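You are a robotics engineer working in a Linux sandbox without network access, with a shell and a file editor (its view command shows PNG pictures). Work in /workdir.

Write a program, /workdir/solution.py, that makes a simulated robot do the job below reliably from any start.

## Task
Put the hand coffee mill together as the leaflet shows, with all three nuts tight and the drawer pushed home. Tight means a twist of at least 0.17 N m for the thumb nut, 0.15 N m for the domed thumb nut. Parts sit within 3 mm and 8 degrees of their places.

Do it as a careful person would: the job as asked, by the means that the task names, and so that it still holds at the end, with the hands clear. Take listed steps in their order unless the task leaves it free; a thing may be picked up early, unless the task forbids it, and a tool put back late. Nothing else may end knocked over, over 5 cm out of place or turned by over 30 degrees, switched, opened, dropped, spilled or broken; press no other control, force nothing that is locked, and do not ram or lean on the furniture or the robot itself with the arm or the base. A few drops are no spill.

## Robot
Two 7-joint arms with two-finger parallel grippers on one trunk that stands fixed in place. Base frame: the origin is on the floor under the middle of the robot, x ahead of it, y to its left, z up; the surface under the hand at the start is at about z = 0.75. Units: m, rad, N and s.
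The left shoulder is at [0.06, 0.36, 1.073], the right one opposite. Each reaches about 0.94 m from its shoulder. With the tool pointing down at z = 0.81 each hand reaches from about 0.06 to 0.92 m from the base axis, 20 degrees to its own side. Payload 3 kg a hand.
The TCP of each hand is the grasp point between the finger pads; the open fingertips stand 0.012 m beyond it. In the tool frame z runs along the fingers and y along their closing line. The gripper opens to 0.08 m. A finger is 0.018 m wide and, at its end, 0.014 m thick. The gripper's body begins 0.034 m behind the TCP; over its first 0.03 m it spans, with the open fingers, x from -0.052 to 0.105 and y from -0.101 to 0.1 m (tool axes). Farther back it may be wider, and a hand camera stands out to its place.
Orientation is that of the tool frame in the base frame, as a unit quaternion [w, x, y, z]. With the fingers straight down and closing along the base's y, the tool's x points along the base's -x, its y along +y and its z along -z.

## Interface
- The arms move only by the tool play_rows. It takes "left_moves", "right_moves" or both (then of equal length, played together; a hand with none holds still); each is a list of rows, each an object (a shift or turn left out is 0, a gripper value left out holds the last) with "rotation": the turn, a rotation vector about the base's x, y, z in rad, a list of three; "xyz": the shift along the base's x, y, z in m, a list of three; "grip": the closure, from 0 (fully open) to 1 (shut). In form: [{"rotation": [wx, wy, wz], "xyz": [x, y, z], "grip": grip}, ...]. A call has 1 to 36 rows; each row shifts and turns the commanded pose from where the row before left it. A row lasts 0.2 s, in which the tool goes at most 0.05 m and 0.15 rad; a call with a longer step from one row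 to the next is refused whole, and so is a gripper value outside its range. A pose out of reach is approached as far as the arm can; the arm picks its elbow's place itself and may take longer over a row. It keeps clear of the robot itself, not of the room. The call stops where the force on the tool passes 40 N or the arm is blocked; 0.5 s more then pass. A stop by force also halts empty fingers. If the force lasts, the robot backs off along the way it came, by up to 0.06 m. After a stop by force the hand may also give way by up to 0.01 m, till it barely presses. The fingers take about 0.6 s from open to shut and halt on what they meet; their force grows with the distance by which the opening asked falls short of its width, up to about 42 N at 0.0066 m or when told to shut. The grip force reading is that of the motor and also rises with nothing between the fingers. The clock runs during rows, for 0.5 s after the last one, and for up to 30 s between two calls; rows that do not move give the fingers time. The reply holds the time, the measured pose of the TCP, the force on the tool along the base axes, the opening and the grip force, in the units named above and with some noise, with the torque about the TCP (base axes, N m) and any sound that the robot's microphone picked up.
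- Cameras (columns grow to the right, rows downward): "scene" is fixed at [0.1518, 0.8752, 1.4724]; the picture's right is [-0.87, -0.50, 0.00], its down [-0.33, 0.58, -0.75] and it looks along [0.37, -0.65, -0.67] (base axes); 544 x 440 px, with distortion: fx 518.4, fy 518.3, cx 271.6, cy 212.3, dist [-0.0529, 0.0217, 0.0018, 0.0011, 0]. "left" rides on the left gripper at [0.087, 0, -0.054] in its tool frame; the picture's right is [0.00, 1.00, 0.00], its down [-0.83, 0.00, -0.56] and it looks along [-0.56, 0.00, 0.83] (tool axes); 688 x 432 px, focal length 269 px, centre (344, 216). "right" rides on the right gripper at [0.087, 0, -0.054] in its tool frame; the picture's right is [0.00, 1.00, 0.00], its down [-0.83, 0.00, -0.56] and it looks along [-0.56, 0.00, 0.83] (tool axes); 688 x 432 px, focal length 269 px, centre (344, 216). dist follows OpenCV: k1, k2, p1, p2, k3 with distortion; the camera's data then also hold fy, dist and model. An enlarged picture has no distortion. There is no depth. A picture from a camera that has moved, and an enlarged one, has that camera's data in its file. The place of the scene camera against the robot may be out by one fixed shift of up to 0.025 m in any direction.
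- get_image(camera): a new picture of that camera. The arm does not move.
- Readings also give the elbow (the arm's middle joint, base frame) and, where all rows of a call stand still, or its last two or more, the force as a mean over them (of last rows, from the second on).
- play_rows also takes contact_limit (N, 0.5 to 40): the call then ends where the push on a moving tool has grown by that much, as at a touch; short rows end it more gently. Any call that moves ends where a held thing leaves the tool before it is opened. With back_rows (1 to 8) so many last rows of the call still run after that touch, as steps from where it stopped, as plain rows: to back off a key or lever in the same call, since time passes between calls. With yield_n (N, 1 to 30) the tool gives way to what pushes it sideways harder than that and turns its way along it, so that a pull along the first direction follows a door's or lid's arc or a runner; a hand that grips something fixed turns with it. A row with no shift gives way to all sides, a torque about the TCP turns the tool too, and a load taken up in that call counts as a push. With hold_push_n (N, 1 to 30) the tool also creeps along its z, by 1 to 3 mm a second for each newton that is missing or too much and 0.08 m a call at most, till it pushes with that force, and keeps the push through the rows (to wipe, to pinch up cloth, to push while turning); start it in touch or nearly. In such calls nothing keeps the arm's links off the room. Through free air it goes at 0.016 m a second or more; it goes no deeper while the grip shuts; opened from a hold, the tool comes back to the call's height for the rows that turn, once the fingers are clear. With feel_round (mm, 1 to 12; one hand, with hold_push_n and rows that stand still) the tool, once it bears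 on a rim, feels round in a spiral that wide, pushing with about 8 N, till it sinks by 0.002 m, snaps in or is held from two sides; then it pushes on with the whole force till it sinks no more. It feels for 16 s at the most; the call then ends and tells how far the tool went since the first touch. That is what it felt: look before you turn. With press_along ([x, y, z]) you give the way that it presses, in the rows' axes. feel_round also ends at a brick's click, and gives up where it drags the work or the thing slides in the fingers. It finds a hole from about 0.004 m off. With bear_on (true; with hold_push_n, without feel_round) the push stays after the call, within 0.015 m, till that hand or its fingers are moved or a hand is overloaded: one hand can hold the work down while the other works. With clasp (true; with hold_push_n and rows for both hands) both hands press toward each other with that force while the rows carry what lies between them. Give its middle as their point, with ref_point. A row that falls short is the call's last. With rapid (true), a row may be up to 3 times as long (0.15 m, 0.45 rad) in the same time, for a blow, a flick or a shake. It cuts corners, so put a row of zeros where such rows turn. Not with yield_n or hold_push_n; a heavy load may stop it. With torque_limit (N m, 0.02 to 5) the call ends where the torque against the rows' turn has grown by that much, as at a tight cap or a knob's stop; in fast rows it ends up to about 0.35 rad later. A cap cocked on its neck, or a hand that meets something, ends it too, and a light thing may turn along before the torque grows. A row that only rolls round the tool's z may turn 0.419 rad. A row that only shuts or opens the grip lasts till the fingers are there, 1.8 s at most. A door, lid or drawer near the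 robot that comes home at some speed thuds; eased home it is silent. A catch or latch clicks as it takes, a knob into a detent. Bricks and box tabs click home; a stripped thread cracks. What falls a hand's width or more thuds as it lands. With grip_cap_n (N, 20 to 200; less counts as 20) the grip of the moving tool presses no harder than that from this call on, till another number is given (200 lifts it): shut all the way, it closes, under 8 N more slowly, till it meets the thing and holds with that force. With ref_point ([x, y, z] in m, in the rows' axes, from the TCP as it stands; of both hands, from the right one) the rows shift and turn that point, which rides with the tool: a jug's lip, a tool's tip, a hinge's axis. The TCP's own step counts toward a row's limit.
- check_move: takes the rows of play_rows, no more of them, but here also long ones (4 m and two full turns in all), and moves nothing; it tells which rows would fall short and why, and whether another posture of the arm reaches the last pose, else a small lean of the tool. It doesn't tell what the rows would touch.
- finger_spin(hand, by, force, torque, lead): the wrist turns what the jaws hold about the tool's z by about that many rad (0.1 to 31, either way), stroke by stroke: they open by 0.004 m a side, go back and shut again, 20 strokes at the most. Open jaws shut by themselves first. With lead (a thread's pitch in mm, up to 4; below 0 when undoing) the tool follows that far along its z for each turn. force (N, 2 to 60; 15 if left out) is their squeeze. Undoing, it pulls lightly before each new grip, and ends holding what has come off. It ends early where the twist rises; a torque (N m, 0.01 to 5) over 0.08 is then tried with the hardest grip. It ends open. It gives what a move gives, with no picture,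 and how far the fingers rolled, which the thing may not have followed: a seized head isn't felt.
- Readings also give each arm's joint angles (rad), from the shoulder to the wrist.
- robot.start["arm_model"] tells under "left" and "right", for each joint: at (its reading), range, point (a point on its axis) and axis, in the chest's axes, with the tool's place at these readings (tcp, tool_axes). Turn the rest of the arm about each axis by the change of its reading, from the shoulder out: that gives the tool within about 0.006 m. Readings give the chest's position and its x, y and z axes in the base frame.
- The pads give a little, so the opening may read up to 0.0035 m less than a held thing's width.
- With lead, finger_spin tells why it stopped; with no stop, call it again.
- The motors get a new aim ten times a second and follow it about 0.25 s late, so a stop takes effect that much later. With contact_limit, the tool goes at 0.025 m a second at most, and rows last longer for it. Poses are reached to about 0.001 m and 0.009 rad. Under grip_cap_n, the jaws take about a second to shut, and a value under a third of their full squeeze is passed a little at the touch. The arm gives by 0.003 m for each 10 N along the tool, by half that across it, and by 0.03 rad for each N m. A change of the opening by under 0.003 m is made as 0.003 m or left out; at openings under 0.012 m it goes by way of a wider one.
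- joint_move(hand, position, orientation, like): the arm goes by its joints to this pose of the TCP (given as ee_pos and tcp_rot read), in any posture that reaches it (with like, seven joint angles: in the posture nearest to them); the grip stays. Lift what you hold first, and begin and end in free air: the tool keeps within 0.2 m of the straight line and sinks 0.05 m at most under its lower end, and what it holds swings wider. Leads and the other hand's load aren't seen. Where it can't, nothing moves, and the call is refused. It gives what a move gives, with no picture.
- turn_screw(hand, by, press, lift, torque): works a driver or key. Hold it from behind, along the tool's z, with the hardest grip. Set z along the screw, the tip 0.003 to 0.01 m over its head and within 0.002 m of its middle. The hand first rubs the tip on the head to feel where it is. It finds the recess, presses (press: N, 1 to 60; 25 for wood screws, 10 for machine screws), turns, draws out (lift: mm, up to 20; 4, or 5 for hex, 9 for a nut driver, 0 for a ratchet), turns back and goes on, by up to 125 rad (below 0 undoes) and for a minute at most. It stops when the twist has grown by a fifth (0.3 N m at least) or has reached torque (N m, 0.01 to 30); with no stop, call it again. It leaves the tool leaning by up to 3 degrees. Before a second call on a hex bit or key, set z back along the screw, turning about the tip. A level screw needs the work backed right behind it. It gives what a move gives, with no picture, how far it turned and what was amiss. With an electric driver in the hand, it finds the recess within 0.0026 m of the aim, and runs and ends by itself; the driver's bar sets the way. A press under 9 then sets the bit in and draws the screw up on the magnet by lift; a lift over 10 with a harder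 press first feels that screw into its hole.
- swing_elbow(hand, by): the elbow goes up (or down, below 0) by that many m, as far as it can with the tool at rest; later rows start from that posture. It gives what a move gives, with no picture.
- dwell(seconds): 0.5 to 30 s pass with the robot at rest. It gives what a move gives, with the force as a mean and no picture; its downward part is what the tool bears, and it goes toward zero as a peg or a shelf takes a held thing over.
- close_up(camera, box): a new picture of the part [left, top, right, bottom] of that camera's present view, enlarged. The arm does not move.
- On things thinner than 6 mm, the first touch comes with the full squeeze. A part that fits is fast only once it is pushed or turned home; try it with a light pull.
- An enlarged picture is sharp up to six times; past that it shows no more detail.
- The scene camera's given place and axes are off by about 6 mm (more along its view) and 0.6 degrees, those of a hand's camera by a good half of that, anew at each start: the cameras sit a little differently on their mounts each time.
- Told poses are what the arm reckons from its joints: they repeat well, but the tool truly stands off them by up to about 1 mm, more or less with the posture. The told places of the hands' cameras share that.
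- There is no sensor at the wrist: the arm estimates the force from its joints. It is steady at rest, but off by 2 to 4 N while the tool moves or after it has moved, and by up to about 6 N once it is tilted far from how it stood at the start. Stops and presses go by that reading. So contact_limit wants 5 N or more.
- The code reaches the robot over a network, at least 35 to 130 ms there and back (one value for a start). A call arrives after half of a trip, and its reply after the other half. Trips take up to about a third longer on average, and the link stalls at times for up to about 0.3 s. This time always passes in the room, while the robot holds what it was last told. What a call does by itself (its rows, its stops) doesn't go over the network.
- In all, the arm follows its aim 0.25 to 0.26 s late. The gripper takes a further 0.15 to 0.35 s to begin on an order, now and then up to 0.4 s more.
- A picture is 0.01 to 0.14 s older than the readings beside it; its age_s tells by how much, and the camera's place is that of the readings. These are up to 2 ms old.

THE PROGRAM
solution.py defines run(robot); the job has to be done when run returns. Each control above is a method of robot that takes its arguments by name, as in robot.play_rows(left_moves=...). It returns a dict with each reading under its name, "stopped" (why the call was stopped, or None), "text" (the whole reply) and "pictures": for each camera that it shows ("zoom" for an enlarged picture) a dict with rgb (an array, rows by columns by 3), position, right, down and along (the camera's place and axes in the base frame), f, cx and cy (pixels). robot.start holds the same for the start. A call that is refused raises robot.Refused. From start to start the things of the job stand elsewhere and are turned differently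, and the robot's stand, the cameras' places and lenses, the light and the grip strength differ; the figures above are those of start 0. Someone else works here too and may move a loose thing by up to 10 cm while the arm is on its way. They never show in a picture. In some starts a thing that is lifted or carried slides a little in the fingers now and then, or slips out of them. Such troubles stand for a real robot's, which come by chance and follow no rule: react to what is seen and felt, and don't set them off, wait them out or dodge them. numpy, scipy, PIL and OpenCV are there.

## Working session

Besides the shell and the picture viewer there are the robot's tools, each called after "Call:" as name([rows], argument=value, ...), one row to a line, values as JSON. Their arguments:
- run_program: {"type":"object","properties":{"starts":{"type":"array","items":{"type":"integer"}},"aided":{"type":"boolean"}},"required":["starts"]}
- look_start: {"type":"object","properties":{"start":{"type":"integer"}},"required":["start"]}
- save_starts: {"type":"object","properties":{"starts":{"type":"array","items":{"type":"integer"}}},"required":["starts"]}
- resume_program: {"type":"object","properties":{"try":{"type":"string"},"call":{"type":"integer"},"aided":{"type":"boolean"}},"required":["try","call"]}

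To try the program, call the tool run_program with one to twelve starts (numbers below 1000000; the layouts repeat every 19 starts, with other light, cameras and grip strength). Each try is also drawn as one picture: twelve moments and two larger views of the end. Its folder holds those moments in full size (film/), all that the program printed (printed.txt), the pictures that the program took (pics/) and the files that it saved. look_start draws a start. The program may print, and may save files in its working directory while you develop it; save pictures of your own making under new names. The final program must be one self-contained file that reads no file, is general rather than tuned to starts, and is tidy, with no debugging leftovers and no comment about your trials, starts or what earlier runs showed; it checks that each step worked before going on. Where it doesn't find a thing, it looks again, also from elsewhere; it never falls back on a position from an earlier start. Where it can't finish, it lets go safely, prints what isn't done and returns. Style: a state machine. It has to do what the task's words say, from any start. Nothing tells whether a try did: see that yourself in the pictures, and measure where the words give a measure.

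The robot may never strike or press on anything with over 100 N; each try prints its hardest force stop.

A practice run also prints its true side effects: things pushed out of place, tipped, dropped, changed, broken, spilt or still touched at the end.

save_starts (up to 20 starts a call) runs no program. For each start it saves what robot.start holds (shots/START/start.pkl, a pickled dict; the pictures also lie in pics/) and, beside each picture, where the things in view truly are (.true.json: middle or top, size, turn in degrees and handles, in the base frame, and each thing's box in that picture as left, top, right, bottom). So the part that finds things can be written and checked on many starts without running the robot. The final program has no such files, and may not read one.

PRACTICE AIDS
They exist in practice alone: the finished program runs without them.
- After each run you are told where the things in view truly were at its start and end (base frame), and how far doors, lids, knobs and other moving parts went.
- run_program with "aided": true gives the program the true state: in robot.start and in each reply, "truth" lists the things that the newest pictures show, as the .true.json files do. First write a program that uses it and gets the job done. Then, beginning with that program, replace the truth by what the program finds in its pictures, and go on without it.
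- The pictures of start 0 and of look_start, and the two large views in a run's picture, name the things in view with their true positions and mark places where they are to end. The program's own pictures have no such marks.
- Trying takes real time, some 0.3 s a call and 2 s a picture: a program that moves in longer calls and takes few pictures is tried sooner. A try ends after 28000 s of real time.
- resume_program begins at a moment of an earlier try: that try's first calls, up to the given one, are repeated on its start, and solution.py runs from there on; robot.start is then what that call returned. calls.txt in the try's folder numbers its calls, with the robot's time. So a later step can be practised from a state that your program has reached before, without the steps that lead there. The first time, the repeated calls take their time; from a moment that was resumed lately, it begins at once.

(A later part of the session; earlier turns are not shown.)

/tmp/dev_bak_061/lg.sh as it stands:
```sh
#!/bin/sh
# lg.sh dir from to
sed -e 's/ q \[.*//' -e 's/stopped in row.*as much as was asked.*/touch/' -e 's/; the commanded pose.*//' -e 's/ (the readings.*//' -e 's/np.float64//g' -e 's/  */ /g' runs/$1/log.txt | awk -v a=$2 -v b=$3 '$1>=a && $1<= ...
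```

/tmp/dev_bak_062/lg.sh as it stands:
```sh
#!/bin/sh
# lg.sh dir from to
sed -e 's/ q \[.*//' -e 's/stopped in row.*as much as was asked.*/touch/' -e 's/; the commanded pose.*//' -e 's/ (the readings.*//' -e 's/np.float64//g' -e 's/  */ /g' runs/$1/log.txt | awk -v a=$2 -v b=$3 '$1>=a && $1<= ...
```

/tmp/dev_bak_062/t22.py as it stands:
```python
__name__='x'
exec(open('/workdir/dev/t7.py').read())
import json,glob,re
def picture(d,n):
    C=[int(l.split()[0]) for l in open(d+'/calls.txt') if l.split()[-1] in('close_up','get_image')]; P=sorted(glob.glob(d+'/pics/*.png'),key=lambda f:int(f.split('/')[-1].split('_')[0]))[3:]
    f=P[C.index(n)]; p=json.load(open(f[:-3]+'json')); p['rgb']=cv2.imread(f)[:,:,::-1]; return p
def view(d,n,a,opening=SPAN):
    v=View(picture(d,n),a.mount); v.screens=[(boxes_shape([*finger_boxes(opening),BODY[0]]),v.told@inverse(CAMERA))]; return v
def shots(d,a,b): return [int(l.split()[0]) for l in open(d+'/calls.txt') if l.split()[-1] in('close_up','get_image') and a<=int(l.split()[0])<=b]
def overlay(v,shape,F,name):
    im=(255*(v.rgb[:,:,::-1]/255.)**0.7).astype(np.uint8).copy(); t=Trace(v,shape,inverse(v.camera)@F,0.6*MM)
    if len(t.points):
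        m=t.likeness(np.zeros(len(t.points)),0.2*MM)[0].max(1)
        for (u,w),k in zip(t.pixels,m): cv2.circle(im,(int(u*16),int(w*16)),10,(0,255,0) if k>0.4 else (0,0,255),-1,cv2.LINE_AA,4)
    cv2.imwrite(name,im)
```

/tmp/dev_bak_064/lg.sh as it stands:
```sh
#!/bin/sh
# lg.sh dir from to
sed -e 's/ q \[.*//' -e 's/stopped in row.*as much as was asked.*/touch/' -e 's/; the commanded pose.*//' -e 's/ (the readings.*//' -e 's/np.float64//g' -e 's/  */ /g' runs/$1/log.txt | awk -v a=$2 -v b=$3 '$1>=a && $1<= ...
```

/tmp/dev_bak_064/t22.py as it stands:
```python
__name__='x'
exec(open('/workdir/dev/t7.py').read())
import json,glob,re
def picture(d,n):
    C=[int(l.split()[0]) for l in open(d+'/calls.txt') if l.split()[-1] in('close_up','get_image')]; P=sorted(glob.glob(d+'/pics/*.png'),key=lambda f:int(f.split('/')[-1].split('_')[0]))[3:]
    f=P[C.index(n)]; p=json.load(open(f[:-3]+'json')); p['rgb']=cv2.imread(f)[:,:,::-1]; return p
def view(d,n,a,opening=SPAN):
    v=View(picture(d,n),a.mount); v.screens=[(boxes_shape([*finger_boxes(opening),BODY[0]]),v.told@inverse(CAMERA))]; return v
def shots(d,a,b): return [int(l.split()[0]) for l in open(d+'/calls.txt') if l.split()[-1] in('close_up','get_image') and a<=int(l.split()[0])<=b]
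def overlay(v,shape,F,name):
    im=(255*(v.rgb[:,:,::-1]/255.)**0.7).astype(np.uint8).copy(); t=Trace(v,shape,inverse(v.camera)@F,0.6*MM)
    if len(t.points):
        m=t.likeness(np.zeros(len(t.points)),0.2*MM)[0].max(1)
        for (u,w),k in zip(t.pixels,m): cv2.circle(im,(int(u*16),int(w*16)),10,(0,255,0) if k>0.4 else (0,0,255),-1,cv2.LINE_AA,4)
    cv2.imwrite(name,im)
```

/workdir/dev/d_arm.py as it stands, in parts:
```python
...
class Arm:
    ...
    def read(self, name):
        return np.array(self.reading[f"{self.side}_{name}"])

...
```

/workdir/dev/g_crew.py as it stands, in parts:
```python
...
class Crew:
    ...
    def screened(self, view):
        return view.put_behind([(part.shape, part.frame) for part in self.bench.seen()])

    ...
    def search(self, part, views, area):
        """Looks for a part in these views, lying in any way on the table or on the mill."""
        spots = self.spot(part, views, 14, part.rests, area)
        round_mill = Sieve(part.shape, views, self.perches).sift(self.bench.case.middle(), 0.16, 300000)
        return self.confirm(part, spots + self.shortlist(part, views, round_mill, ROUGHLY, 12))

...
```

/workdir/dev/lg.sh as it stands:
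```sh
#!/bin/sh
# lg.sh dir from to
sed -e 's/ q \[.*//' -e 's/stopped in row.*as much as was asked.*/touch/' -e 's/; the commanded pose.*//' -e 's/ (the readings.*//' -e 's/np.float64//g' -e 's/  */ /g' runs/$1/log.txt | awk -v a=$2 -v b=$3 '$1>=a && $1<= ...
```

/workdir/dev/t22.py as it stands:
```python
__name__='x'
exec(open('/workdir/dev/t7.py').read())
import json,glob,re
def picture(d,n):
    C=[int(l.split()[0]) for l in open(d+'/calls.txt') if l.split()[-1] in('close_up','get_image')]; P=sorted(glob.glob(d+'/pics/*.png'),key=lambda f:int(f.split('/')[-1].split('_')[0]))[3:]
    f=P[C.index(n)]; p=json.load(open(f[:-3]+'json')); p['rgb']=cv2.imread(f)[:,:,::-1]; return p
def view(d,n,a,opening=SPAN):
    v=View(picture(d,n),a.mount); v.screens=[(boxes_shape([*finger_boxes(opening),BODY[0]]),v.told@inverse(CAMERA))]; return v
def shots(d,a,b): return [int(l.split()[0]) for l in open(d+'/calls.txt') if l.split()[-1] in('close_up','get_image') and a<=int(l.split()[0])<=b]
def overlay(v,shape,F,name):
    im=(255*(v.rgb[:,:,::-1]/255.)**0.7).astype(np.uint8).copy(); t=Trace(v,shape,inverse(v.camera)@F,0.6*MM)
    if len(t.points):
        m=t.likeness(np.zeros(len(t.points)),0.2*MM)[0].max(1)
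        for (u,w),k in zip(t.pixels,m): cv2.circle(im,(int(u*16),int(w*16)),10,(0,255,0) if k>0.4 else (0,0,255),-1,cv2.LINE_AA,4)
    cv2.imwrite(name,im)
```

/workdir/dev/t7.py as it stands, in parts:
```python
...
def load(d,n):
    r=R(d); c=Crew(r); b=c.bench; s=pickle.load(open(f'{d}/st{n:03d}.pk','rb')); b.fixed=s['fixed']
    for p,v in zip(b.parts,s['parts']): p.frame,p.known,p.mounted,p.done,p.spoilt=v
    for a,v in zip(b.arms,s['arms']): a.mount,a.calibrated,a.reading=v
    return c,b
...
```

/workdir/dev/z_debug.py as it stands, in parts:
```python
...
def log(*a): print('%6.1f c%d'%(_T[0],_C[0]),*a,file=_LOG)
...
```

Call:
run_program(starts=[225,226])

```text
start 225: the program ran to its end; ended at 1149 s after 664 calls; force stops 0; side effects: none; picture: runs/065_start225/film.png
truly, at the start (base frame, m): mill case middle [0.653, 0.303, 0.802], turned 76.0 degrees; burr spindle middle [0.355, 0.458, 0.808], turned -89.0 degrees; ring burr middle [0.497, 0.45, 0.765], turned 160.0 degrees; hopper middle [0.698, 0.569, 0.777], turned 93.0 degrees; thrust collar middle [0.567, 0.679, 0.754], turned -122.0 degrees; crank middle [0.475, 0.343, 0.769], turned 109.0 degrees; grounds drawer middle [0.453, 0.094, 0.771], turned 115.0 degrees; thumb nut middle [0.466, 0.243, 0.759], turned 15.0 degrees; thumb nut middle [0.364, 0.329, 0.759], turned -167.0 degrees; domed thumb nut middle [0.573, 0.138, 0.76], turned 171.0 degrees; vanilla syrup middle [0.578, -0.115, 0.816], turned -84.0 degrees; mint syrup middle [0.508, -0.19, 0.816], turned -87.0 degrees; cherry syrup middle [0.668, -0.195, 0.816], turned -98.0 degrees
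truly, at the end (base frame, m): mill case middle [0.651, 0.304, 0.802], turned -13.0 degrees; burr spindle middle [0.651, 0.303, 0.862], turned -109.0 degrees; ring burr middle [0.651, 0.304, 0.832], turned -12.0 degrees; hopper middle [0.651, 0.303, 0.864], turned 32.0 degrees; thrust collar middle [0.651, 0.303, 0.895], turned -139.0 degrees; crank middle [0.695, 0.294, 0.918], turned -12.0 degrees; grounds drawer middle [0.647, 0.284, 0.783], turned -13.0 degrees; thumb nut middle [0.72, 0.347, 0.85], turned -50.0 degrees; thumb nut middle [0.582, 0.26, 0.85], turned 64.0 degrees; domed thumb nut middle [0.652, 0.303, 0.919], turned 18.0 degrees; syrup stand middle [0.563, -0.38, 0.767], turned -90.0 degrees
first thumb nut: the part slipped out of the fingers
domed nut: the domed nut has begun to slide in the fingers
domed nut: the part slipped out of the fingers
The mill is put together.

start 226: the program ran to its end; ended at 1452 s after 804 calls; force stops 0; side effects: none; picture: runs/065_start226/film.png
truly, at the start (base frame, m): mill case middle [0.66, 0.402, 0.802], turned -85.0 degrees; burr spindle middle [0.681, 0.264, 0.808], turned -80.0 degrees; ring burr middle [0.409, 0.385, 0.765], turned -57.0 degrees; hopper middle [0.689, 0.669, 0.777], turned 157.0 degrees; thrust collar middle [0.542, 0.475, 0.754], turned 123.0 degrees; crank middle [0.723, 0.067, 0.769], turned -159.0 degrees; grounds drawer middle [0.554, 0.137, 0.771], turned -19.0 degrees; thumb nut middle [0.47, 0.31, 0.759], turned -105.0 degrees; thumb nut middle [0.318, 0.248, 0.759], turned -133.0 degrees; domed thumb nut middle [0.734, 0.141, 0.76], turned -67.0 degrees; vanilla syrup middle [0.578, -0.065, 0.816], turned -84.0 degrees; mint syrup middle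 [0.508, -0.14, 0.816], turned -87.0 degrees; cherry syrup middle [0.668, -0.145, 0.816], turned -98.0 degrees
truly, at the end (base frame, m): mill case middle [0.628, 0.37, 0.802], turned -35.0 degrees; burr spindle middle [0.629, 0.37, 0.862], turned -41.0 degrees; ring burr middle [0.628, 0.37, 0.832], turned -35.0 degrees; hopper middle [0.629, 0.37, 0.864], turned -170.0 degrees; thrust collar middle [0.629, 0.37, 0.895], turned 88.0 degrees; crank middle [0.666, 0.345, 0.917], turned -34.0 degrees; grounds drawer middle [0.533, 0.141, 0.771], turned -16.0 degrees; thumb nut middle [0.709, 0.384, 0.85], turned -110.0 degrees; thumb nut middle [0.547, 0.356, 0.85], turned 129.0 degrees; domed thumb nut middle [0.63, 0.37, 0.919], turned 1.0 degrees; dip pump middle [0.683, -0.505, 0.832], turned -90.0 degrees
drawer: the drawer has begun to slide in the fingers
drawer: the drawer has begun to slide in the fingers
drawer: the drawer has begun to slide in the fingers
drawer: the fingers met something on the way down to the drawer
Not done: drawer.
```

```bash
cd /workdir; cp /tmp/solution_final_064.py solution.py; sh dev/lg.sh 065_start226 850 2000 200
```

```text
 863.1 c495 fit d138 sight_case case met 0.76 d [0.1 0. 0.2] [ 0. -0. -0.] [628.0 370.1 750.3] y-35.3 t0.0
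 863.1 c496 fit d139 match domed met 0.76 d [ 0.7 -0.1 -0.8] [0.2 0.3 0. ] rel [0.7 0.3 161.4] y35.3 t0.4
 876.6 c501 fit d140 sight_case case met 0.80 d [ 0. 0.3 -0.3] [ 0. -0. 0.] [628.0 370.4 750.0] y-35.3 t0.0
 876.6 c502 fit d141 match domed met 0.75 d [ 0.9 -0.3 -0.5] [ 0.4 0.2 -0. ] rel [0.9 0.2 160.9] y35.3 t0.4
 890.4 c507 fit d142 sight_case case met 0.80 d [-0.3 -0. 0.2] [ 0. -0. 0.] [627.7 370.4 750.2] y-35.3 t0.0
 890.4 c508 fit d143 match domed met 0.76 d [ 1.1 -0.3 -0.4] [ 0.3 0.3 -0. ] rel [1.1 0.3 160.5] y35.3 t0.5
 900.8 c512 call finger_spin 7.8s None 0.698
 913.5 c515 fit d144 sight_case case met 0.80 d [ 0.1 -0.1 -0.2] [ 0. -0. -0.] [627.7 370.2 750.0] y-35.3 t0.0
 913.5 c516 fit d145 match domed met 0.76 d [ 1.1 -0.3 -0.1] [0.3 0.3 0. ] rel [1.1 0.4 160.5] y35.3 t0.4
 929.5 c520 call finger_spin 13.4s the twist at the wrist rose to the torque asked for 0.157
 932.3 c523 fit d146 sight_crank crank met 0.68 d [ 0.5 -0.3 0.1] [ 0.3 0.1 -0.5] rel [0.6 0.0 150.1] y-74.3 t0.3
 932.3 c524 fit d147 sight_case case met 0.81 d [-0. 0.1 0. ] [ 0. -0. 0.1] [627.7 370.4 750.0] y-35.3 t0.0
 932.3 c525 fit d148 match domed met 0.76 d [ 1. -0.2 0. ] [ 0.3 0.3 -0. ] rel [1.0 0.4 160.5] y35.3 t0.4
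 939.2 c530 fit d149 sight_crank crank met 0.62 d [-0.1 -0.2 0.5] [ 0.2 -0.1 1. ] rel [0.6 -0.2 150.6] y-124.8 t0.5
 939.2 c531 fit d150 sight_case case met 0.81 d [ 0.2 -0.2 0.1] [ 0. -0. -0.] [627.9 370.2 750.1] y-35.3 t0.0
 939.2 c532 fit d151 match domed met 0.77 d [ 0.7 -0.2 -0.2] [ 0.2 0.3 -0. ] rel [0.7 0.3 160.3] y35.3 t0.4
 945.9 c537 fit d152 sight_crank crank met 0.71 d [-0.3 0.1 -0.8] [-0.2 -0.2 1.6] rel [0.3 -0.3 149.8] y-174.6 t0.4
 945.9 c538 fit d153 sight_case case met 0.80 d [-0.3 0.1 -0.1] [ 0. -0. 0.] [627.7 370.3 750.0] y-35.2 t0.0
 945.9 c539 fit d154 match domed met 0.79 d [ 0.7 -0. -0.1] [ 0. 0.3 -0. ] rel [0.6 0.4 160.2] y35.2 t0.3
 953.2 c544 fit d155 sight_crank crank met 0.68 d [ 0.3 0.4 -0.5] [0. 0.1 0.6] rel [0.3 0.2 149.4] y132.5 t0.4
 953.2 c545 fit d156 sight_case case met 0.83 d [ 0.1 -0. 0. ] [ 0. -0. -0.] [627.8 370.3 750.0] y-35.3 t0.0
 953.2 c546 fit d157 match domed met 0.75 d [ 0.8 0.1 -0.1] [-0.1 0.4 0. ] rel [0.5 0.6 160.1] y35.3 t0.4
 959.5 c550 fit d158 sight_crank crank met 0.74 d [0.8 0.3 0.5] [-0.8 0.6 -0.3] rel [0.9 0.9 149.9] y80.8 t0.6
 959.5 c551 fit d159 sight_case case met 0.85 d [ 0.1 -0.1 0.1] [ 0. -0. 0.] [627.8 370.2 750.1] y-35.2 t0.0
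 959.5 c552 fit d160 match domed met 0.70 d [ 1.3 0. -0.3] [-0.3 0.7 0. ] rel [1.1 0.8 159.8] y35.2 t0.8
 966.7 c557 fit d161 sight_crank crank met 0.65 d [ 0.5 -0.5 0.1] [ 0.5 0.5 -0.3] rel [1.5 0.7 149.9] y29.0 t1.0
 966.7 c558 fit d162 sight_case case met 0.81 d [-0.2 0.1 0.1] [ 0. -0. -0.] [627.7 370.3 750.3] y-35.2 t0.0
 966.7 c559 fit d163 match domed met 0.71 d [ 1.8 -0.3 0.3] [-0. 0.8 0. ] rel [1.6 0.8 160.1] y35.3 t0.8
 973.1 c564 fit d164 sight_crank crank met 0.65 d [ 0.2 -0.2 -0.3] [0.4 0.2 0.7] rel [1.9 0.7 149.7] y0.7 t1.2
 975.7 c565 PLAN domed nut
 975.7 c565 move right drawer at [539.3 94.3 749.9] y-18.8 t0.1 h1.2>1.0 lean -0.45>-0.45 fit cpu 0.3
 975.7 c565 GRASP drawer
 984.5 c570 call swing_elbow 1.1s None 
 988.0 c573 call swing_elbow 1.3s None 
 990.3 c576 call swing_elbow 1.2s None 
 990.3 c577 calib right [ 5.83 -2.05 -6.15] [ 0.0064 0.0043 -0.0069] met 0.53 [619.9 370.8 750.0] y-34.7 t0.0
 993.4 c580 fit d165 sight_case case met 0.42 d [-1.3 -0.3 0.6] [-0. 0. 0.1] [618.6 370.5 750.6] y-34.6 t0.0
 993.4 c580 fit d166 sight_case case met 0.71 d [2.4 5.1 0.5] [-0.1 -0. 0.1] [622.4 375.9 750.4] y-34.6 t0.1
 996.3 c582 fit d167 match drawer met 0.44 d [-1.4 2.1 1.1] [-0.2 -0. -0.1] [537.9 96.3 751.0] y-18.9 t0.1
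 996.3 c582 fit d168 match drawer met 0.68 d [-5.4 3.8 1.3] [-0.5 -0. 0.6] [533.8 98.1 751.3] y-18.2 t0.3
 996.3 c582 PLAN drawer
 996.3 c582 move right drawer at [533.8 98.1 751.3] y-18.2 t0.3 h1.3>1.0 lean -0.45>-0.45 fit cpu 0.3
 996.3 c582 GRASP drawer
 999.5 c585 fit d169 sight_case case met 0.77 d [ 0.2 -0.1 -0.1] [ 0. -0. -0.] [622.6 375.8 750.3] y-34.6 t0.0
1002.3 c587 fit d170 match drawer met 0.68 d [ 0.2 -0.1 -0.1] [-0. -0. 0.] [534.0 98.1 751.1] y-18.1 t0.4
1004.9 c589 feel short 0.4 F [0.3, -0.5, 0.4] side [ 0.6 -0.6 0.4]
1007.6 c592 grip 4.4 24.3
1009.3 c595 fit d171 match drawer met 0.52 d [-2.4 1.4 0.3] [-0.1 -0.3 0.2] [531.5 99.2 772.1] y-17.9 t0.6
1009.3 c595 fit d172 match drawer met 0.63 d [-5.3 1.1 0.5] [-0.2 0.1 0.6] [528.6 98.9 772.3] y-17.6 t0.6
1009.3 c595 SETBACK the drawer has begun to slide in the fingers
1009.3 c595 RECOVER drawer
1009.3 c596 fit d173 match drawer met 0.62 d [-0. 0.3 -0. ] [ 0.1 -0.1 0.2] [528.6 99.2 772.3] y-17.4 t0.5
1009.3 c596 CARRY drawer
1010.7 c597 SET_DOWN drawer
1010.7 c598 fit d174 match drawer met 0.61 d [-0.5 -0.2 -0.1] [-0. 0. -0.1] [528.2 99.2 764.2] y-17.5 t0.2
1014.5 c602 feel short 1.9 F [0.8, 2.0, 3.0] side [-0.1 -0.2 1.9]
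1016.0 c603 grip 13.7 0.0
1017.1 c605 fit d175 match drawer met 0.68 d [ 0.1 -0.1 1.2] [-0. 0.1 -0.2] [528.8 98.2 751.2] y-17.5 t0.1
1017.1 c605 PLAN drawer
1017.1 c605 move right drawer at [528.8 98.2 751.2] y-17.5 t0.1 h1.3>1.0 lean -0.45>-0.45 fit cpu 0.3
1017.1 c605 GRASP drawer
1020.3 c608 fit d176 sight_case case met 0.77 d [ 0.1 0. -0. ] [-0. -0. 0.] [622.6 375.8 750.3] y-34.6 t0.0
1023.1 c610 fit d177 match drawer met 0.70 d [-0. 0.3 -0.2] [-0. 0.1 -0. ] [528.8 98.5 751.0] y-17.6 t0.2
1025.7 c612 feel short 0.1 F [1.4, 1.2, 4.2] side [0.1 0.1 0.1]
1029.2 c616 grip 4.4 24.5
1030.9 c619 fit d178 match drawer met 0.48 d [-1. 0.1 0.6] [-0.2 -0.5 0.1] [527.6 98.6 771.1] y-17.4 t0.5
1030.9 c619 fit d179 match drawer met 0.61 d [-6.3 1.1 0.7] [-0.2 -0.3 0.9] [522.3 99.6 771.3] y-16.6 t0.5
1030.9 c619 SETBACK the drawer has begun to slide in the fingers
1030.9 c619 RECOVER drawer
1030.9 c620 fit d180 match drawer met 0.61 d [-0. -0.1 0.5] [ 0.1 -0. -0.3] [522.3 99.5 771.7] y-16.9 t0.4
1030.9 c620 CARRY drawer
1032.4 c621 SET_DOWN drawer
1032.4 c622 fit d181 match drawer met 0.64 d [ 0.7 -0.1 -0.2] [-0.2 0.2 0.2] [522.4 99.7 764.2] y-16.7 t0.5
1035.9 c626 feel short 2.2 F [-0.3, 1.9, 5.2] side [ 0.3 -0.3 2.2]
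1037.1 c627 grip 13.7 0.0
1038.2 c629 fit d182 match drawer met 0.70 d [-0.6 0.2 1.2] [-0.1 0. -0. ] [521.5 100.3 751.2] y-16.8 t0.1
1038.2 c629 PLAN drawer
1038.2 c629 move right drawer at [521.5 100.3 751.2] y-16.8 t0.1 h1.3>1.0 lean -0.45>-0.45 fit cpu 0.4
1038.2 c629 GRASP drawer
1041.4 c632 fit d183 sight_case case met 0.77 d [-0.3 0.3 -0.2] [-0. -0. 0.] [622.3 376.1 750.1] y-34.6 t0.1
1044.2 c634 fit d184 match drawer met 0.68 d [ 0.2 -0.2 0.1] [-0.1 -0. 0. ] [521.7 100.2 751.3] y-16.8 t0.2
1046.6 c636 feel short -0.4 F [0.7, 1.1, 1.4] side [-0.3 0.3 -0.4]
1050.0 c640 grip 4.4 24.8
1051.8 c643 fit d185 match drawer met 0.51 d [-1. 0.2 0.1] [-0.2 -0.5 0.4] [520.6 100.0 771.5] y-16.4 t0.6
1051.8 c643 fit d186 match drawer met 0.64 d [-5.7 0.6 0.4] [-0.2 -0. 1.2] [515.8 100.4 771.7] y-15.6 t0.5
1051.8 c643 SETBACK the drawer has begun to slide in the fingers
1051.8 c643 RECOVER drawer
1051.8 c644 fit d187 match drawer met 0.62 d [0. 0.4 0.1] [ 0.1 -0.1 0.2] [515.9 100.8 771.8] y-15.4 t0.5
1051.8 c644 CARRY drawer
1053.2 c645 SET_DOWN drawer
1053.2 c646 fit d188 match drawer met 0.65 d [-0.2 -0.4 0.3] [-0. 0.1 -0.3] [516.0 100.9 764.4] y-15.7 t0.2
1057.3 c650 feel short 2.7 F [0.4, 0.4, 4.3] side [0.1 0.2 2.7]
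1058.8 c651 grip 13.7 0.0
1060.0 c653 fit d189 match drawer met 0.69 d [-0.3 -0. 1.2] [-0. 0. 0.] [515.9 100.9 751.2] y-15.1 t0.1
1060.0 c653 PLAN drawer
1060.0 c653 move right drawer at [515.9 100.9 751.2] y-15.1 t0.1 h1.3>1.0 lean -0.45>-0.45 fit cpu 0.3
1060.0 c653 GRASP drawer
1062.9 c656 fit d190 sight_case case met 0.76 d [-0.1 0. 0.3] [-0. -0. -0.] [622.2 376.1 750.3] y-34.6 t0.0
1065.7 c658 fit d191 match drawer met 0.69 d [ 0.2 0.1 -0.1] [-0.1 0. 0. ] [516.1 100.9 751.1] y-15.1 t0.1
1067.9 c660 feel short 13.1 F [1.8, -0.2, 1.8] side [-0.5 0. 13.1]
1067.9 c660 SETBACK the fingers met something on the way down to the drawer
1067.9 c660 RECOVER drawer
1068.8 c661 PLAN drawer
1068.8 c661 SURVEY drawer
1091.0 c676 call swing_elbow 1.0s None 
1100.9 c683 call swing_elbow 1.1s None 
1115.3 c700 spot case 0.28 [627.9 370.0 749.9] y145.0 t0.1 | 0.26 [627.9 370.0 749.9] y55.0 t0.1 | 0.08 [840.6 496.6 749.5] y0.5 t0.0 tint [[0.4, -0.14], [0.36, -0.21]]
1115.3 c700 orient [627.9 370.0 749.9] y-35.0 t0.0 tops [0.52, 0.49] fronts [121, -47, 9, -9]
1147.0 c709 calib left [-3.32 -0.96 -1.43] [ 0.0016 -0.0016 -0.0022] met 0.68 [628.0 369.9 750.0] y-35.1 t0.0
1147.0 c709 orient [628.0 369.9 750.0] y-35.1 t0.0 tops [0.68, 0.58] fronts [171, -10, 9, -38]
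1147.0 c709 spot bottle 0.25 [577.2 -65.8 746.3] y6.7 t0.0 | 0.24 [668.1 -149.1 746.4] y-5.9 t0.0 | 0.24 [668.1 -149.0 746.4] y-6.0 t0.0 | 0.22 [578.0 -66.6 746.1] y9.8 t0.1 | 0.17 [507.4 -139.8 746.4
1147.0 c709 PLAN drawer
1147.0 c709 move left drawer at [516.1 100.9 751.1] y-15.1 t0.1 h-1.8>-1.8 lean -0.00>0.00 to [508.3 96.9 750.0] y-15.1 t0.0 cpu 3.3
1147.0 c709 GRASP drawer
1169.4 c711 fit d192 match drawer met 0.47 d [ 0.6 -1.7 -0.7] [ 0.1 -0.1 -0.9] [516.6 99.2 750.4] y-16.0 t0.0
1169.4 c711 fit d193 match drawer met 0.77 d [ 5.4 -3.1 -0.7] [ 0.1 -0.2 -0.7] [521.4 97.9 750.4] y-15.8 t0.2
1169.4 c711 PLAN drawer
1169.4 c711 move right drawer at [521.4 97.9 750.4] y-15.8 t0.2 h1.3>1.0 lean -0.45>-0.45 fit cpu 0.3
1169.4 c711 GRASP drawer
1182.2 c714 call swing_elbow 1.2s None 
1182.2 c716 fit d194 sight_case case met 0.45 d [ 0.6 2.4 -0.2] [-0. -0. 0.4] [628.6 372.4 749.8] y-34.7 t0.0
1185.0 c718 fit d195 match drawer met 0.45 d [-1.5 2.1 0.5] [-0. 0. 0.] [519.9 100.0 750.9] y-15.8 t0.1
1185.0 c718 fit d196 match drawer met 0.72 d [-5.7 2.8 0.7] [-0.1 0.2 0.6] [515.7 100.7 751.1] y-15.2 t0.1
1185.0 c718 PLAN drawer
1185.0 c718 move left drawer at [515.7 100.7 751.1] y-15.2 t0.1 h-1.8>-1.8 lean 0.00>0.00 to [508.3 96.9 750.0] y-15.2 t0.0 cpu 3.7
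1185.0 c718 GRASP drawer
1199.6 c721 fit d197 match drawer met 0.47 d [ 0.7 -1.4 -0.8] [ 0.1 -0.1 -0.7] [516.4 99.2 750.3] y-16.0 t0.1
1199.6 c721 fit d198 match drawer met 0.78 d [ 5.5 -2.8 -0.8] [ 0.1 -0.2 -0.7] [521.2 97.9 750.3] y-15.9 t0.2
1199.6 c721 PLAN drawer
1199.6 c721 move right drawer at [521.2 97.9 750.3] y-15.9 t0.2 h1.3>1.0 lean -0.45>-0.45 fit cpu 0.4
1199.6 c721 GRASP drawer
1212.5 c724 call swing_elbow 1.1s None 
1212.5 c726 fit d199 sight_case case met 0.52 d [-0.4 0.2 -0.1] [ 0. -0. 0.1] [628.2 372.6 749.7] y-34.6 t0.0
1217.1 c728 call swing_elbow 1.8s None 
1217.1 c729 fit d200 match drawer met 0.48 d [-1.4 1.3 0.9] [-0.1 -0. 0.2] [519.7 99.2 751.2] y-15.7 t0.2
1217.1 c729 fit d201 match drawer met 0.70 d [-5.6 3.2 1. ] [-0.3 0.1 0.7] [515.5 101.1 751.3] y-15.2 t0.3
1217.1 c729 PLAN drawer
1217.1 c729 move left drawer at [515.5 101.1 751.3] y-15.2 t0.3 h-1.8>-1.8 lean 0.00>0.01 to [508.4 96.8 750.1] y-15.2 t0.2 cpu 3.6
1217.1 c729 GRASP drawer
1231.6 c732 fit d202 match drawer met 0.46 d [ 0.9 -2. -0.6] [ 0.1 -0.1 -0.8] [516.4 99.1 750.7] y-16.0 t0.3
1231.6 c732 fit d203 match drawer met 0.77 d [ 5.6 -3.3 -0.7] [ 0.3 -0.1 -0.7] [521.1 97.8 750.6] y-15.9 t0.2
1231.6 c732 PLAN drawer
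1231.6 c732 move right drawer at [521.1 97.8 750.6] y-15.9 t0.2 h1.3>1.0 lean -0.45>-0.45 fit cpu 0.3
1231.6 c732 GRASP drawer
1243.0 c736 fit d204 sight_case case met 0.54 d [-0.2 0.8 -0.2] [0. 0. 0.1] [628.1 373.4 749.5] y-34.5 t0.0
1245.8 c738 fit d205 match drawer met 0.47 d [-1.2 1.5 0.5] [-0. 0. 0.1] [519.9 99.3 751.1] y-15.8 t0.2
1245.8 c738 fit d206 match drawer met 0.71 d [-5.5 3. 0.5] [-0.1 0.1 0.6] [515.6 100.8 751.1] y-15.3 t0.2
1245.8 c738 PLAN drawer
1245.8 c738 move left drawer at [515.6 100.8 751.1] y-15.3 t0.2 h-1.8>-1.8 lean 0.00>0.00 to [508.3 96.9 750.1] y-15.3 t0.1 cpu 3.4
1245.8 c738 GRASP drawer
1260.1 c741 fit d207 match drawer met 0.48 d [ 1.2 -1.5 -1. ] [ 0.1 -0.1 -0.7] [516.8 99.3 750.1] y-16.0 t0.2
1260.1 c741 fit d208 match drawer met 0.77 d [ 5.9 -2.8 -1.1] [ 0.2 -0.1 -0.6] [521.5 98.0 750.1] y-15.9 t0.2
1260.1 c741 PLAN drawer
1260.1 c741 move right drawer at [521.5 98.0 750.1] y-15.9 t0.2 h1.3>1.0 lean -0.45>-0.45 fit cpu 0.3
1260.1 c741 GRASP drawer
1266.2 c743 call swing_elbow 1.0s None 
1274.2 c745 call swing_elbow 1.6s None 
1274.2 c747 fit d209 sight_case case met 0.53 d [-0.2 -0.2 -0.2] [ 0. -0. -0.1] [627.9 373.2 749.3] y-34.6 t0.0
1277.0 c749 fit d210 match drawer met 0.44 d [-1.2 2.4 0.6] [-0. 0.1 0.3] [520.3 100.4 750.6] y-15.5 t0.1
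1277.0 c749 fit d211 match drawer met 0.69 d [-5.8 2.8 0.9] [-0.1 0.2 0.6] [515.7 100.8 751.0] y-15.3 t0.1
1277.0 c749 PLAN drawer
1277.0 c749 move left drawer at [515.7 100.8 751.0] y-15.3 t0.1 h-1.8>-1.8 lean -0.00>0.00 to [508.2 96.9 750.0] y-15.3 t0.0 cpu 3.1
1277.0 c749 GRASP drawer
1290.9 c752 fit d212 match drawer met 0.46 d [ 0.8 -1.5 -0.5] [ 0.1 -0.1 -0.8] [516.6 99.3 750.5] y-16.0 t0.0
1290.9 c752 fit d213 match drawer met 0.75 d [ 5.6 -2.8 -0.6] [ 0.1 -0.2 -0.6] [521.3 98.0 750.4] y-15.9 t0.2
1290.9 c752 PLAN drawer
1290.9 c752 move right drawer at [521.3 98.0 750.4] y-15.9 t0.2 h1.3>1.0 lean -0.45>-0.45 fit cpu 0.3
1290.9 c752 GRASP drawer
1304.2 c755 call swing_elbow 1.0s None 
1304.2 c757 fit d214 sight_case case met 0.51 d [-0.4 0.5 0.1] [0. 0. 0.1] [627.5 373.6 749.4] y-34.5 t0.0
1308.4 c759 call swing_elbow 1.4s None 
1308.4 c760 fit d215 match drawer met 0.49 d [-1. 0.9 0.9] [-0.1 0. 0.5] [520.4 98.9 751.3] y-15.4 t0.2
1308.4 c760 fit d216 match drawer met 0.70 d [-5.4 2.7 1. ] [-0.3 0.1 0.6] [515.9 100.6 751.4] y-15.2 t0.3
1308.4 c760 PLAN drawer
1308.4 c760 move left drawer at [515.9 100.6 751.4] y-15.2 t0.3 h-1.8>-1.8 lean 0.00>0.00 to [508.3 96.9 750.1] y-15.2 t0.2 cpu 3.2
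1308.4 c760 GRASP drawer
1323.2 c763 fit d217 match drawer met 0.45 d [ 0.7 -1.5 -1.1] [ 0.1 -0.1 -0.8] [516.6 99.1 750.3] y-16.0 t0.2
1323.2 c763 fit d218 match drawer met 0.75 d [ 5.4 -2.8 -1.2] [ 0.3 -0.1 -0.6] [521.3 97.8 750.2] y-15.9 t0.2
1323.2 c763 PLAN drawer
1323.2 c763 move right drawer at [521.3 97.8 750.2] y-15.9 t0.2 h1.3>1.0 lean -0.45>-0.45 fit cpu 0.3
1323.2 c763 GRASP drawer
1334.7 c767 fit d219 sight_case case met 0.54 d [ 0.1 0.1 -0.2] [0. 0. 0.] [627.6 373.8 749.1] y-34.5 t0.0
1339.2 c769 call swing_elbow 1.7s None 
1339.2 c770 fit d220 match drawer met 0.47 d [-1.4 1.9 0.7] [-0. 0. 0.2] [519.8 99.8 751.0] y-15.7 t0.2
1339.2 c770 fit d221 match drawer met 0.70 d [-5.7 3. 0.8] [-0.1 0.1 0.6] [515.6 100.9 751.1] y-15.2 t0.1
1339.2 c770 PLAN drawer
1339.2 c770 move left drawer at [515.6 100.9 751.1] y-15.2 t0.1 h-1.8>-1.8 lean 0.00>0.00 to [508.3 96.9 750.1] y-15.2 t0.1 cpu 3.5
1339.2 c770 GRASP drawer
1353.5 c773 fit d222 match drawer met 0.48 d [ 1. -1.7 -1.1] [ 0. -0.1 -0.8] [516.6 99.2 750.0] y-16.0 t0.2
1353.5 c773 fit d223 match drawer met 0.76 d [ 5.7 -3. -1.1] [ 0.1 -0.1 -0.6] [521.3 97.8 749.9] y-15.9 t0.2
1353.5 c773 PLAN drawer
1353.5 c773 move right drawer at [521.3 97.8 749.9] y-15.9 t0.2 h1.3>1.0 lean -0.45>-0.45 fit cpu 0.3
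1353.5 c773 GRASP drawer
1365.1 c777 fit d224 sight_case case met 0.51 d [ 0.4 -0.5 0.2] [ 0. -0. -0.2] [628.0 373.3 749.4] y-34.6 t0.0
1369.3 c779 call swing_elbow 1.4s None 
1369.3 c780 fit d225 match drawer met 0.43 d [-0.8 2. 0.9] [0. 0. 0.3] [520.5 99.8 750.8] y-15.6 t0.2
1369.3 c780 fit d226 match drawer met 0.69 d [-5.4 2.6 1.2] [-0. 0.2 0.6] [516.0 100.4 751.1] y-15.2 t0.1
1369.3 c780 PLAN drawer
1369.3 c780 move left drawer at [516.0 100.4 751.1] y-15.2 t0.1 h-1.8>-1.8 lean 0.00>0.00 to [508.3 96.9 750.0] y-15.2 t0.0 cpu 3.6
1369.3 c780 GRASP drawer
1383.8 c783 fit d227 match drawer met 0.49 d [ 0.6 -1.3 -0.7] [ 0. -0.1 -0.7] [516.6 99.1 750.4] y-15.9 t0.1
1383.8 c783 fit d228 match drawer met 0.76 d [ 5.4 -2.7 -0.8] [ 0. -0.2 -0.6] [521.3 97.7 750.3] y-15.9 t0.2
1383.8 c783 PLAN drawer
1383.8 c783 move right drawer at [521.3 97.7 750.3] y-15.9 t0.2 h1.3>1.0 lean -0.45>-0.45 fit cpu 0.3
1383.8 c783 GRASP drawer
1396.0 c787 fit d229 sight_case case met 0.53 d [-0.2 0.1 -0.3] [0. 0. 0.1] [627.8 373.4 749.1] y-34.5 t0.0
1400.5 c789 call swing_elbow 1.7s None 
1400.5 c790 fit d230 match drawer met 0.43 d [-1.1 2.6 0.6] [-0.1 0.1 0.2] [520.3 100.3 750.9] y-15.7 t0.1
1400.5 c790 fit d231 match drawer met 0.69 d [-5.4 3.2 1. ] [-0.3 0.1 0.6] [515.9 101.0 751.3] y-15.2 t0.3
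1400.5 c790 PLAN drawer
1400.5 c790 move left drawer at [515.9 101.0 751.3] y-15.2 t0.3 h-1.8>-1.8 lean 0.00>0.00 to [508.3 96.8 750.1] y-15.2 t0.2 cpu 3.3
1400.5 c790 GRASP drawer
1414.8 c793 fit d232 match drawer met 0.47 d [ 0.8 -1.8 -1.1] [ 0.1 -0.1 -0.8] [516.7 99.1 750.2] y-16.0 t0.3
1414.8 c793 fit d233 match drawer met 0.76 d [ 5.5 -3.1 -1.2] [ 0.3 -0.1 -0.7] [521.3 97.8 750.1] y-15.9 t0.2
1414.8 c793 PLAN drawer
1414.8 c793 move right drawer at [521.3 97.8 750.1] y-15.9 t0.2 h1.3>1.0 lean -0.45>-0.45 fit cpu 0.3
1414.8 c793 GRASP drawer
1426.2 c797 fit d234 sight_case case met 0.50 d [-0.4 0.4 0.2] [ 0. 0. -0.] [627.4 373.8 749.3] y-34.5 t0.0
1430.3 c799 call swing_elbow 1.3s None 
1430.3 c800 fit d235 match drawer met 0.46 d [-1.3 2.2 0.8] [-0. 0. 0.4] [520.0 100.0 750.9] y-15.5 t0.2
1430.3 c800 fit d236 match drawer met 0.70 d [-5.8 3.4 1.3] [-0.3 0.1 0.6] [515.6 101.2 751.4] y-15.3 t0.3
1430.3 c800 PLAN drawer
1430.3 c800 move left drawer at [515.6 101.2 751.4] y-15.3 t0.3 h-1.8>-1.8 lean 0.00>0.00 to [508.3 96.9 750.2] y-15.3 t0.2 cpu 3.9
1430.3 c800 GRASP drawer
1445.9 c803 fit d237 match drawer met 0.47 d [ 0.9 -2.1 -1.1] [ 0.1 -0.1 -0.8] [516.4 99.1 750.3] y-16.0 t0.3
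1445.9 c803 fit d238 match drawer met 0.76 d [ 5.6 -3.4 -1.2] [ 0.3 -0. -0.6] [521.1 97.8 750.2] y-15.9 t0.2
1445.9 c803 PLAN drawer
1445.9 c803 LEAVE drawer
1451.6 c804 END cpu 201
```

```bash
cd /workdir && cat > dev/t63.py <<'E'
__name__='x'
exec(open('/workdir/dev/t22.py').read())
import sys
def cases(pattern):
    for d in sorted(glob.glob(pattern)):
        try: L=open(d+'/log.txt').read().split('\n')
        except OSError: continue
        for l in L:
            if 'calib right' in l:
                n=int(l.split()[1][1:]); sts=[int(f[-6:-3]) for f in glob.glob(d+'/st[0-9]*.pk') if f[-6:-3].isdigit() and int(f[-6:-3])<n and len(f.split('/')[-1])==8]
                if sts: yield d,max(sts),n,l
                break
def setup(d,s,n):
    c,b=load(d,s); a=b.right; a.mount=np.eye(4)
    V=[c.screened(view(d,k,a)) for k in shots(d,s+1,n)]
    return c,b,V[-4:]
E
grep -h "calib right" runs/0{45,46,50,56,57,58,59,62,65}_*/log.txt | wc -l
cat > /tmp/q1.py <<'E'
exec(open('/workdir/dev/t63.py').read())
for pat in ('runs/05[6-9]_*','runs/06[25]_*'):
  for d,s,n,l in cases(pat):
    st=pickle.load(open(f'{d}/st{s:03d}.pk','rb')); f=st['parts'][0][0]
    m=re.search(r'met (\S+) \[(\S+) (\S+) (\S+)\]',l)
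    print(d[5:],s,n,len(shots(d,s+1,n)),'mounted',sum(p[2] for p in st['parts']),'left',(f[:2,3]*1000).round(1),'diff',(np.array([float(m[2]),float(m[3])])-f[:2,3]*1000).round(1),'met',m[1],re.sub(' +',' ',l.split('right')[1].split(']')[0]))
E
OMP_NUM_THREADS=1 python3 /tmp/q1.py; cat dev/off.py | head -30
```

```text
68
056_start148 590 601 4 mounted 9 left [528.7  -4.3] diff [-0.   0.3] met 0.77  [-2.07 -2.96 0.54
056_start149 572 584 4 mounted 8 left [616.6 275.2] diff [ 0.6 -0.9] met 0.64  [-0.21 -0.96 2.05
056_start150 558 568 4 mounted 8 left [626.1 372.3] diff [ 0.  -0.2] met 0.52  [ 0.68 -0.69 -2.48
056_start151 348 360 4 mounted 5 left [687.9 188.6] diff [0.5 0.4] met 0.70  [-0.42 -4. -7.63
056_start152 536 548 4 mounted 8 left [590.1 265.5] diff [0.  1.6] met 0.77  [-1.66 4.68 -3.71
056_start154 607 618 4 mounted 8 left [639.9 205.4] diff [ 1.9 -0.4] met 0.68  [-2.39 -0.7 -5.12
056_start155 543 556 4 mounted 8 left [625.2 233.3] diff [ 0.6 -0.7] met 0.68  [1.55 2.23 5.01
056_start156 507 520 4 mounted 8 left [661.7 261. ] diff [0.1 0.4] met 0.73  [ 1.51 4.88 10.1 
056_start159 664 675 4 mounted 8 left [626.6 310. ] diff [-0.6  1.1] met 0.66  [ 1.61 4.67 -7.62
057_start162 548 557 4 mounted 8 left [479.  314.3] diff [-0.2  0. ] met 0.69  [ 1.23 1.49 -2.71
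057_start163 405 418 4 mounted 6 left [503.8 196.2] diff [-0.4 -0.2] met 0.78  [-4.49 2.31 5.02
057_start164 558 570 4 mounted 8 left [667.  292.7] diff [ 1.8 -1.2] met 0.60  [-3.62 -1.71 7.92
057_start165 410 421 4 mounted 7 left [656.2 217.8] diff [0.9 0.3] met 0.60  [-0.85 3.52 -1.66
057_start166 566 576 4 mounted 8 left [658.  362.6] diff [ 0.2 -1. ] met 0.64  [-1.17 2.51 -7.72
057_start167 625 636 4 mounted 8 left [509.8  68.7] diff [-0.4  0.7] met 0.71  [-0.36 -0.94 1.27
057_start168 592 604 4 mounted 8 left [624.  299.8] diff [ 0.6 -0.1] met 0.64  [-0.39 3.29 3.77
057_start169 552 562 4 mounted 8 left [621.1 372.7] diff [0.2 1.3] met 0.57  [-2.62 3.28 2.89
057_start170 401 412 4 mounted 6 left [684.5 191. ] diff [ 0.1 -0.2] met 0.63  [ 1.24 -3.88 -0.8 
057_start171 607 618 4 mounted 8 left [587.1 279.7] diff [ 1.7 -0.5] met 0.70  [ 3.14 -2.02 -4.7 
058_start173 439 452 4 mounted 7 left [659.2 202.9] diff [0.1 1.3] met 0.62  [-0.28 1.49 0.36
058_start174 590 602 4 mounted 8 left [667.1 260.1] diff [0.1 0.5] met 0.67  [ 2.92 -0.38 -2.29
058_start175 569 581 4 mounted 8 left [672.1 263.7] diff [-0.1 -0.3] met 0.65  [ 0.22 0.28 -2.37
058_start176 191 202 4 mounted 3 left [585.6 329. ] diff [ 0.7 -0.1] met 0.63  [2.37 3.7 2.2 
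058_start178 678 690 4 mounted 8 left [545.7 273.9] diff [0.2 0. ] met 0.74  [1.47 1.17 3.16
058_start181 540 549 4 mounted 8 left [481.1 318.7] diff [-1.1 -0.5] met 0.68  [-1.26 -3.21 2.15
058_start182 584 596 4 mounted 8 left [506.2 195.6] diff [-0.   0.2] met 0.73  [-2.62 0.22 -9.06
058_start183 218 229 4 mounted 3 left [645.2 295. ] diff [-1.   0.6] met 0.65  [2.23 1.99 1.18
059_start184 418 431 4 mounted 7 left [657.  178.6] diff [1.1 0.1] met 0.73  [ 0.88 2.18 -0.95
059_start185 48 59 4 mounted 0 left [663.  360.1] diff [ 0.4 -1.2] met 0.51  [-2.91 -4.62 -0.42
059_start186 569 580 4 mounted 8 left [491.3  78.4] diff [ 0.1 -0.1] met 0.74  [-0.53 4.19 -3.97
059_start188 562 573 4 mounted 8 left [628.2 365.5] diff [ 0.4 -0.5] met 0.66  [-1.06 -1.29 -3.16
059_start189 381 392 4 mounted 6 left [688.7 195.2] diff [ 2.  -2.7] met 0.56  [ 2.52 -0.75 0.76
059_start190 652 665 4 mounted 8 left [599.  262.5] diff [0.5 0.4] met 0.76  [-3.23 -0.02 7.17
059_start192 510 522 4 mounted 8 left [651.1 206.5] diff [ 1.1 -1.3] met 0.73  [-2.15 -3.26 -2.55
059_start193 708 720 4 mounted 8 left [673.4 257.8] diff [ 2.3 -3. ] met 0.57  [ 1.24 -2.82 2.93
059_start194 560 573 4 mounted 8 left [668.9 303.2] diff [-0.4 -1.5] met 0.69  [-2.89 0.9 -1.94
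062_start197 312 323 4 mounted 4 left [636.4 303.9] diff [0.7 0.6] met 0.64  [-2.5 0.81 2.58
062_start198 60 71 4 mounted 0 left [652.8 279.8] diff [-0.3 -0.5] met 0.62  [-0.98 -1.22 -1.96
062_start208 382 393 4 mounted 6 left [720.  163.7] diff [ 1.4 -1.1] met 0.68  [ 0.63 3.74 -8.79
062_start209 534 546 4 mounted 8 left [615.4 271.6] diff [1.  0.3] met 0.64  [-1.25 3.26 -5.68
062_start210 495 506 4 mounted 6 left [737.9 295. ] diff [-0.9 -0.9] met 0.53  [-0.99 4.41 2.91
062_start211 514 527 4 mounted 8 left [658.3 216.9] diff [-0.3 -0.6] met 0.79  [4.19 1.54 1.66
062_start212 556 569 4 mounted 8 left [630.5 233. ] diff [1.3 0.1] met 0.68  [-1.87 2.72 0.45
065_start225 605 615 4 mounted 8 left [650.6 303.5] diff [ 0.3 -0. ] met 0.62  [-0.73 0.99 2.66
065_start226 565 577 4 mounted 8 left [627.7 370.3] diff [-7.8  0.5] met 0.53  [ 5.83 -2.05 -6.15
import sys,time,pickle; sys.path.insert(0,'/workdir/dev'); import sv,lay
for f in 'a_geom b_fit e_find c_parts d_arm f_plan g_crew h_job'.split(): exec(compile(open(f'/workdir/dev/{f}.py').read(),f,'exec'))
NM={'mill case':'case','burr spindle':'spindle','ring burr':'ring','hopper':'hopper','thumb nut':'nut','thrust collar':'collar','crank':'crank','domed thumb nut':'dome','grounds drawer':'drawer'}
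def tp(t): n=NM[t['name']]; return pose(t['centre'][:2]+[TABLE],yaw=math.radians(t['yaw']))@pose({'crank':(-.0438,0,0),'drawer':(0,-.0447,0)}.get(n,(0,0,0)))
def fmt(T): return '[%.1f %.1f %.1f] yaw %.1f tilt %.2f'%(*(T[:3,3]/MM),math.degrees(yaw_of(T)),math.degrees(tilt_of(T)))
class R0:
    def __init__(s,k): s.start=pickle.load(open(f'/workdir/shots/{k}/start.pkl','rb'))
def bench(k):
    r=R0(k); b=Bench(Arm(r,'left'),Arm(r,'right')); T=lay.truth(k); nuts=list(b.nuts); fx=[]
    for t in T:
        n=NM.get(t['name'])
        if n:
            p=(nuts.pop(0) if nuts else b.case) if n=="nut" else getattr(b,n)
            if not p.known: p.frame=tp(t); p.known=True
        elif 'syrup' in t['name']:
            fx.append(carry(pose(t['centre'][:2]+[TABLE],yaw=math.radians(t['yaw'])),Shape(2).box((-25,25),(-25,25),(0,105)).box((-10,10),(-10,10),(105,132)).cloud))
            if 'vanilla' in t['name']: sh=np.array(t['centre'])-(.628,-.165,.816)
    L=([np.array(t['centre']) for t in T if 'leaflet' in t['name']]+[np.array((.91,.33,0))])[0]-sh
    for y0,y1,x0 in((L[1]-.21,L[1]+.21,L[0]-.0965),(-.6,-.185,.82)):
        fx.append(np.array([(x0+s*.12,y,TABLE+s*.265) for s in np.arange(0,1,.02) for y in np.arange(y0,y1,.006)])+sh)
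    fx.append(carry(pose(np.array((.72,.41,.75))+sh),Shape(2).lathe([(0,0),(22,0),(22,15),(0,15)]).cloud))
    b.fixed=np.vstack(fx); return b
def desc(m,fr):
    if m is None: return None
    t=fr@m.hold.grip; g=m.goal@m.hold.grip
    return '%s %s h%.1f>%.1f lean %.2f %s'%(m.hold.arm.side[0],m.hold.part.name[:6],heading_of(t),heading_of(g),math.atan2(t[2,0],-t[2,2]),'fit' if m.fitting else 'to '+fmt(m.goal))
```

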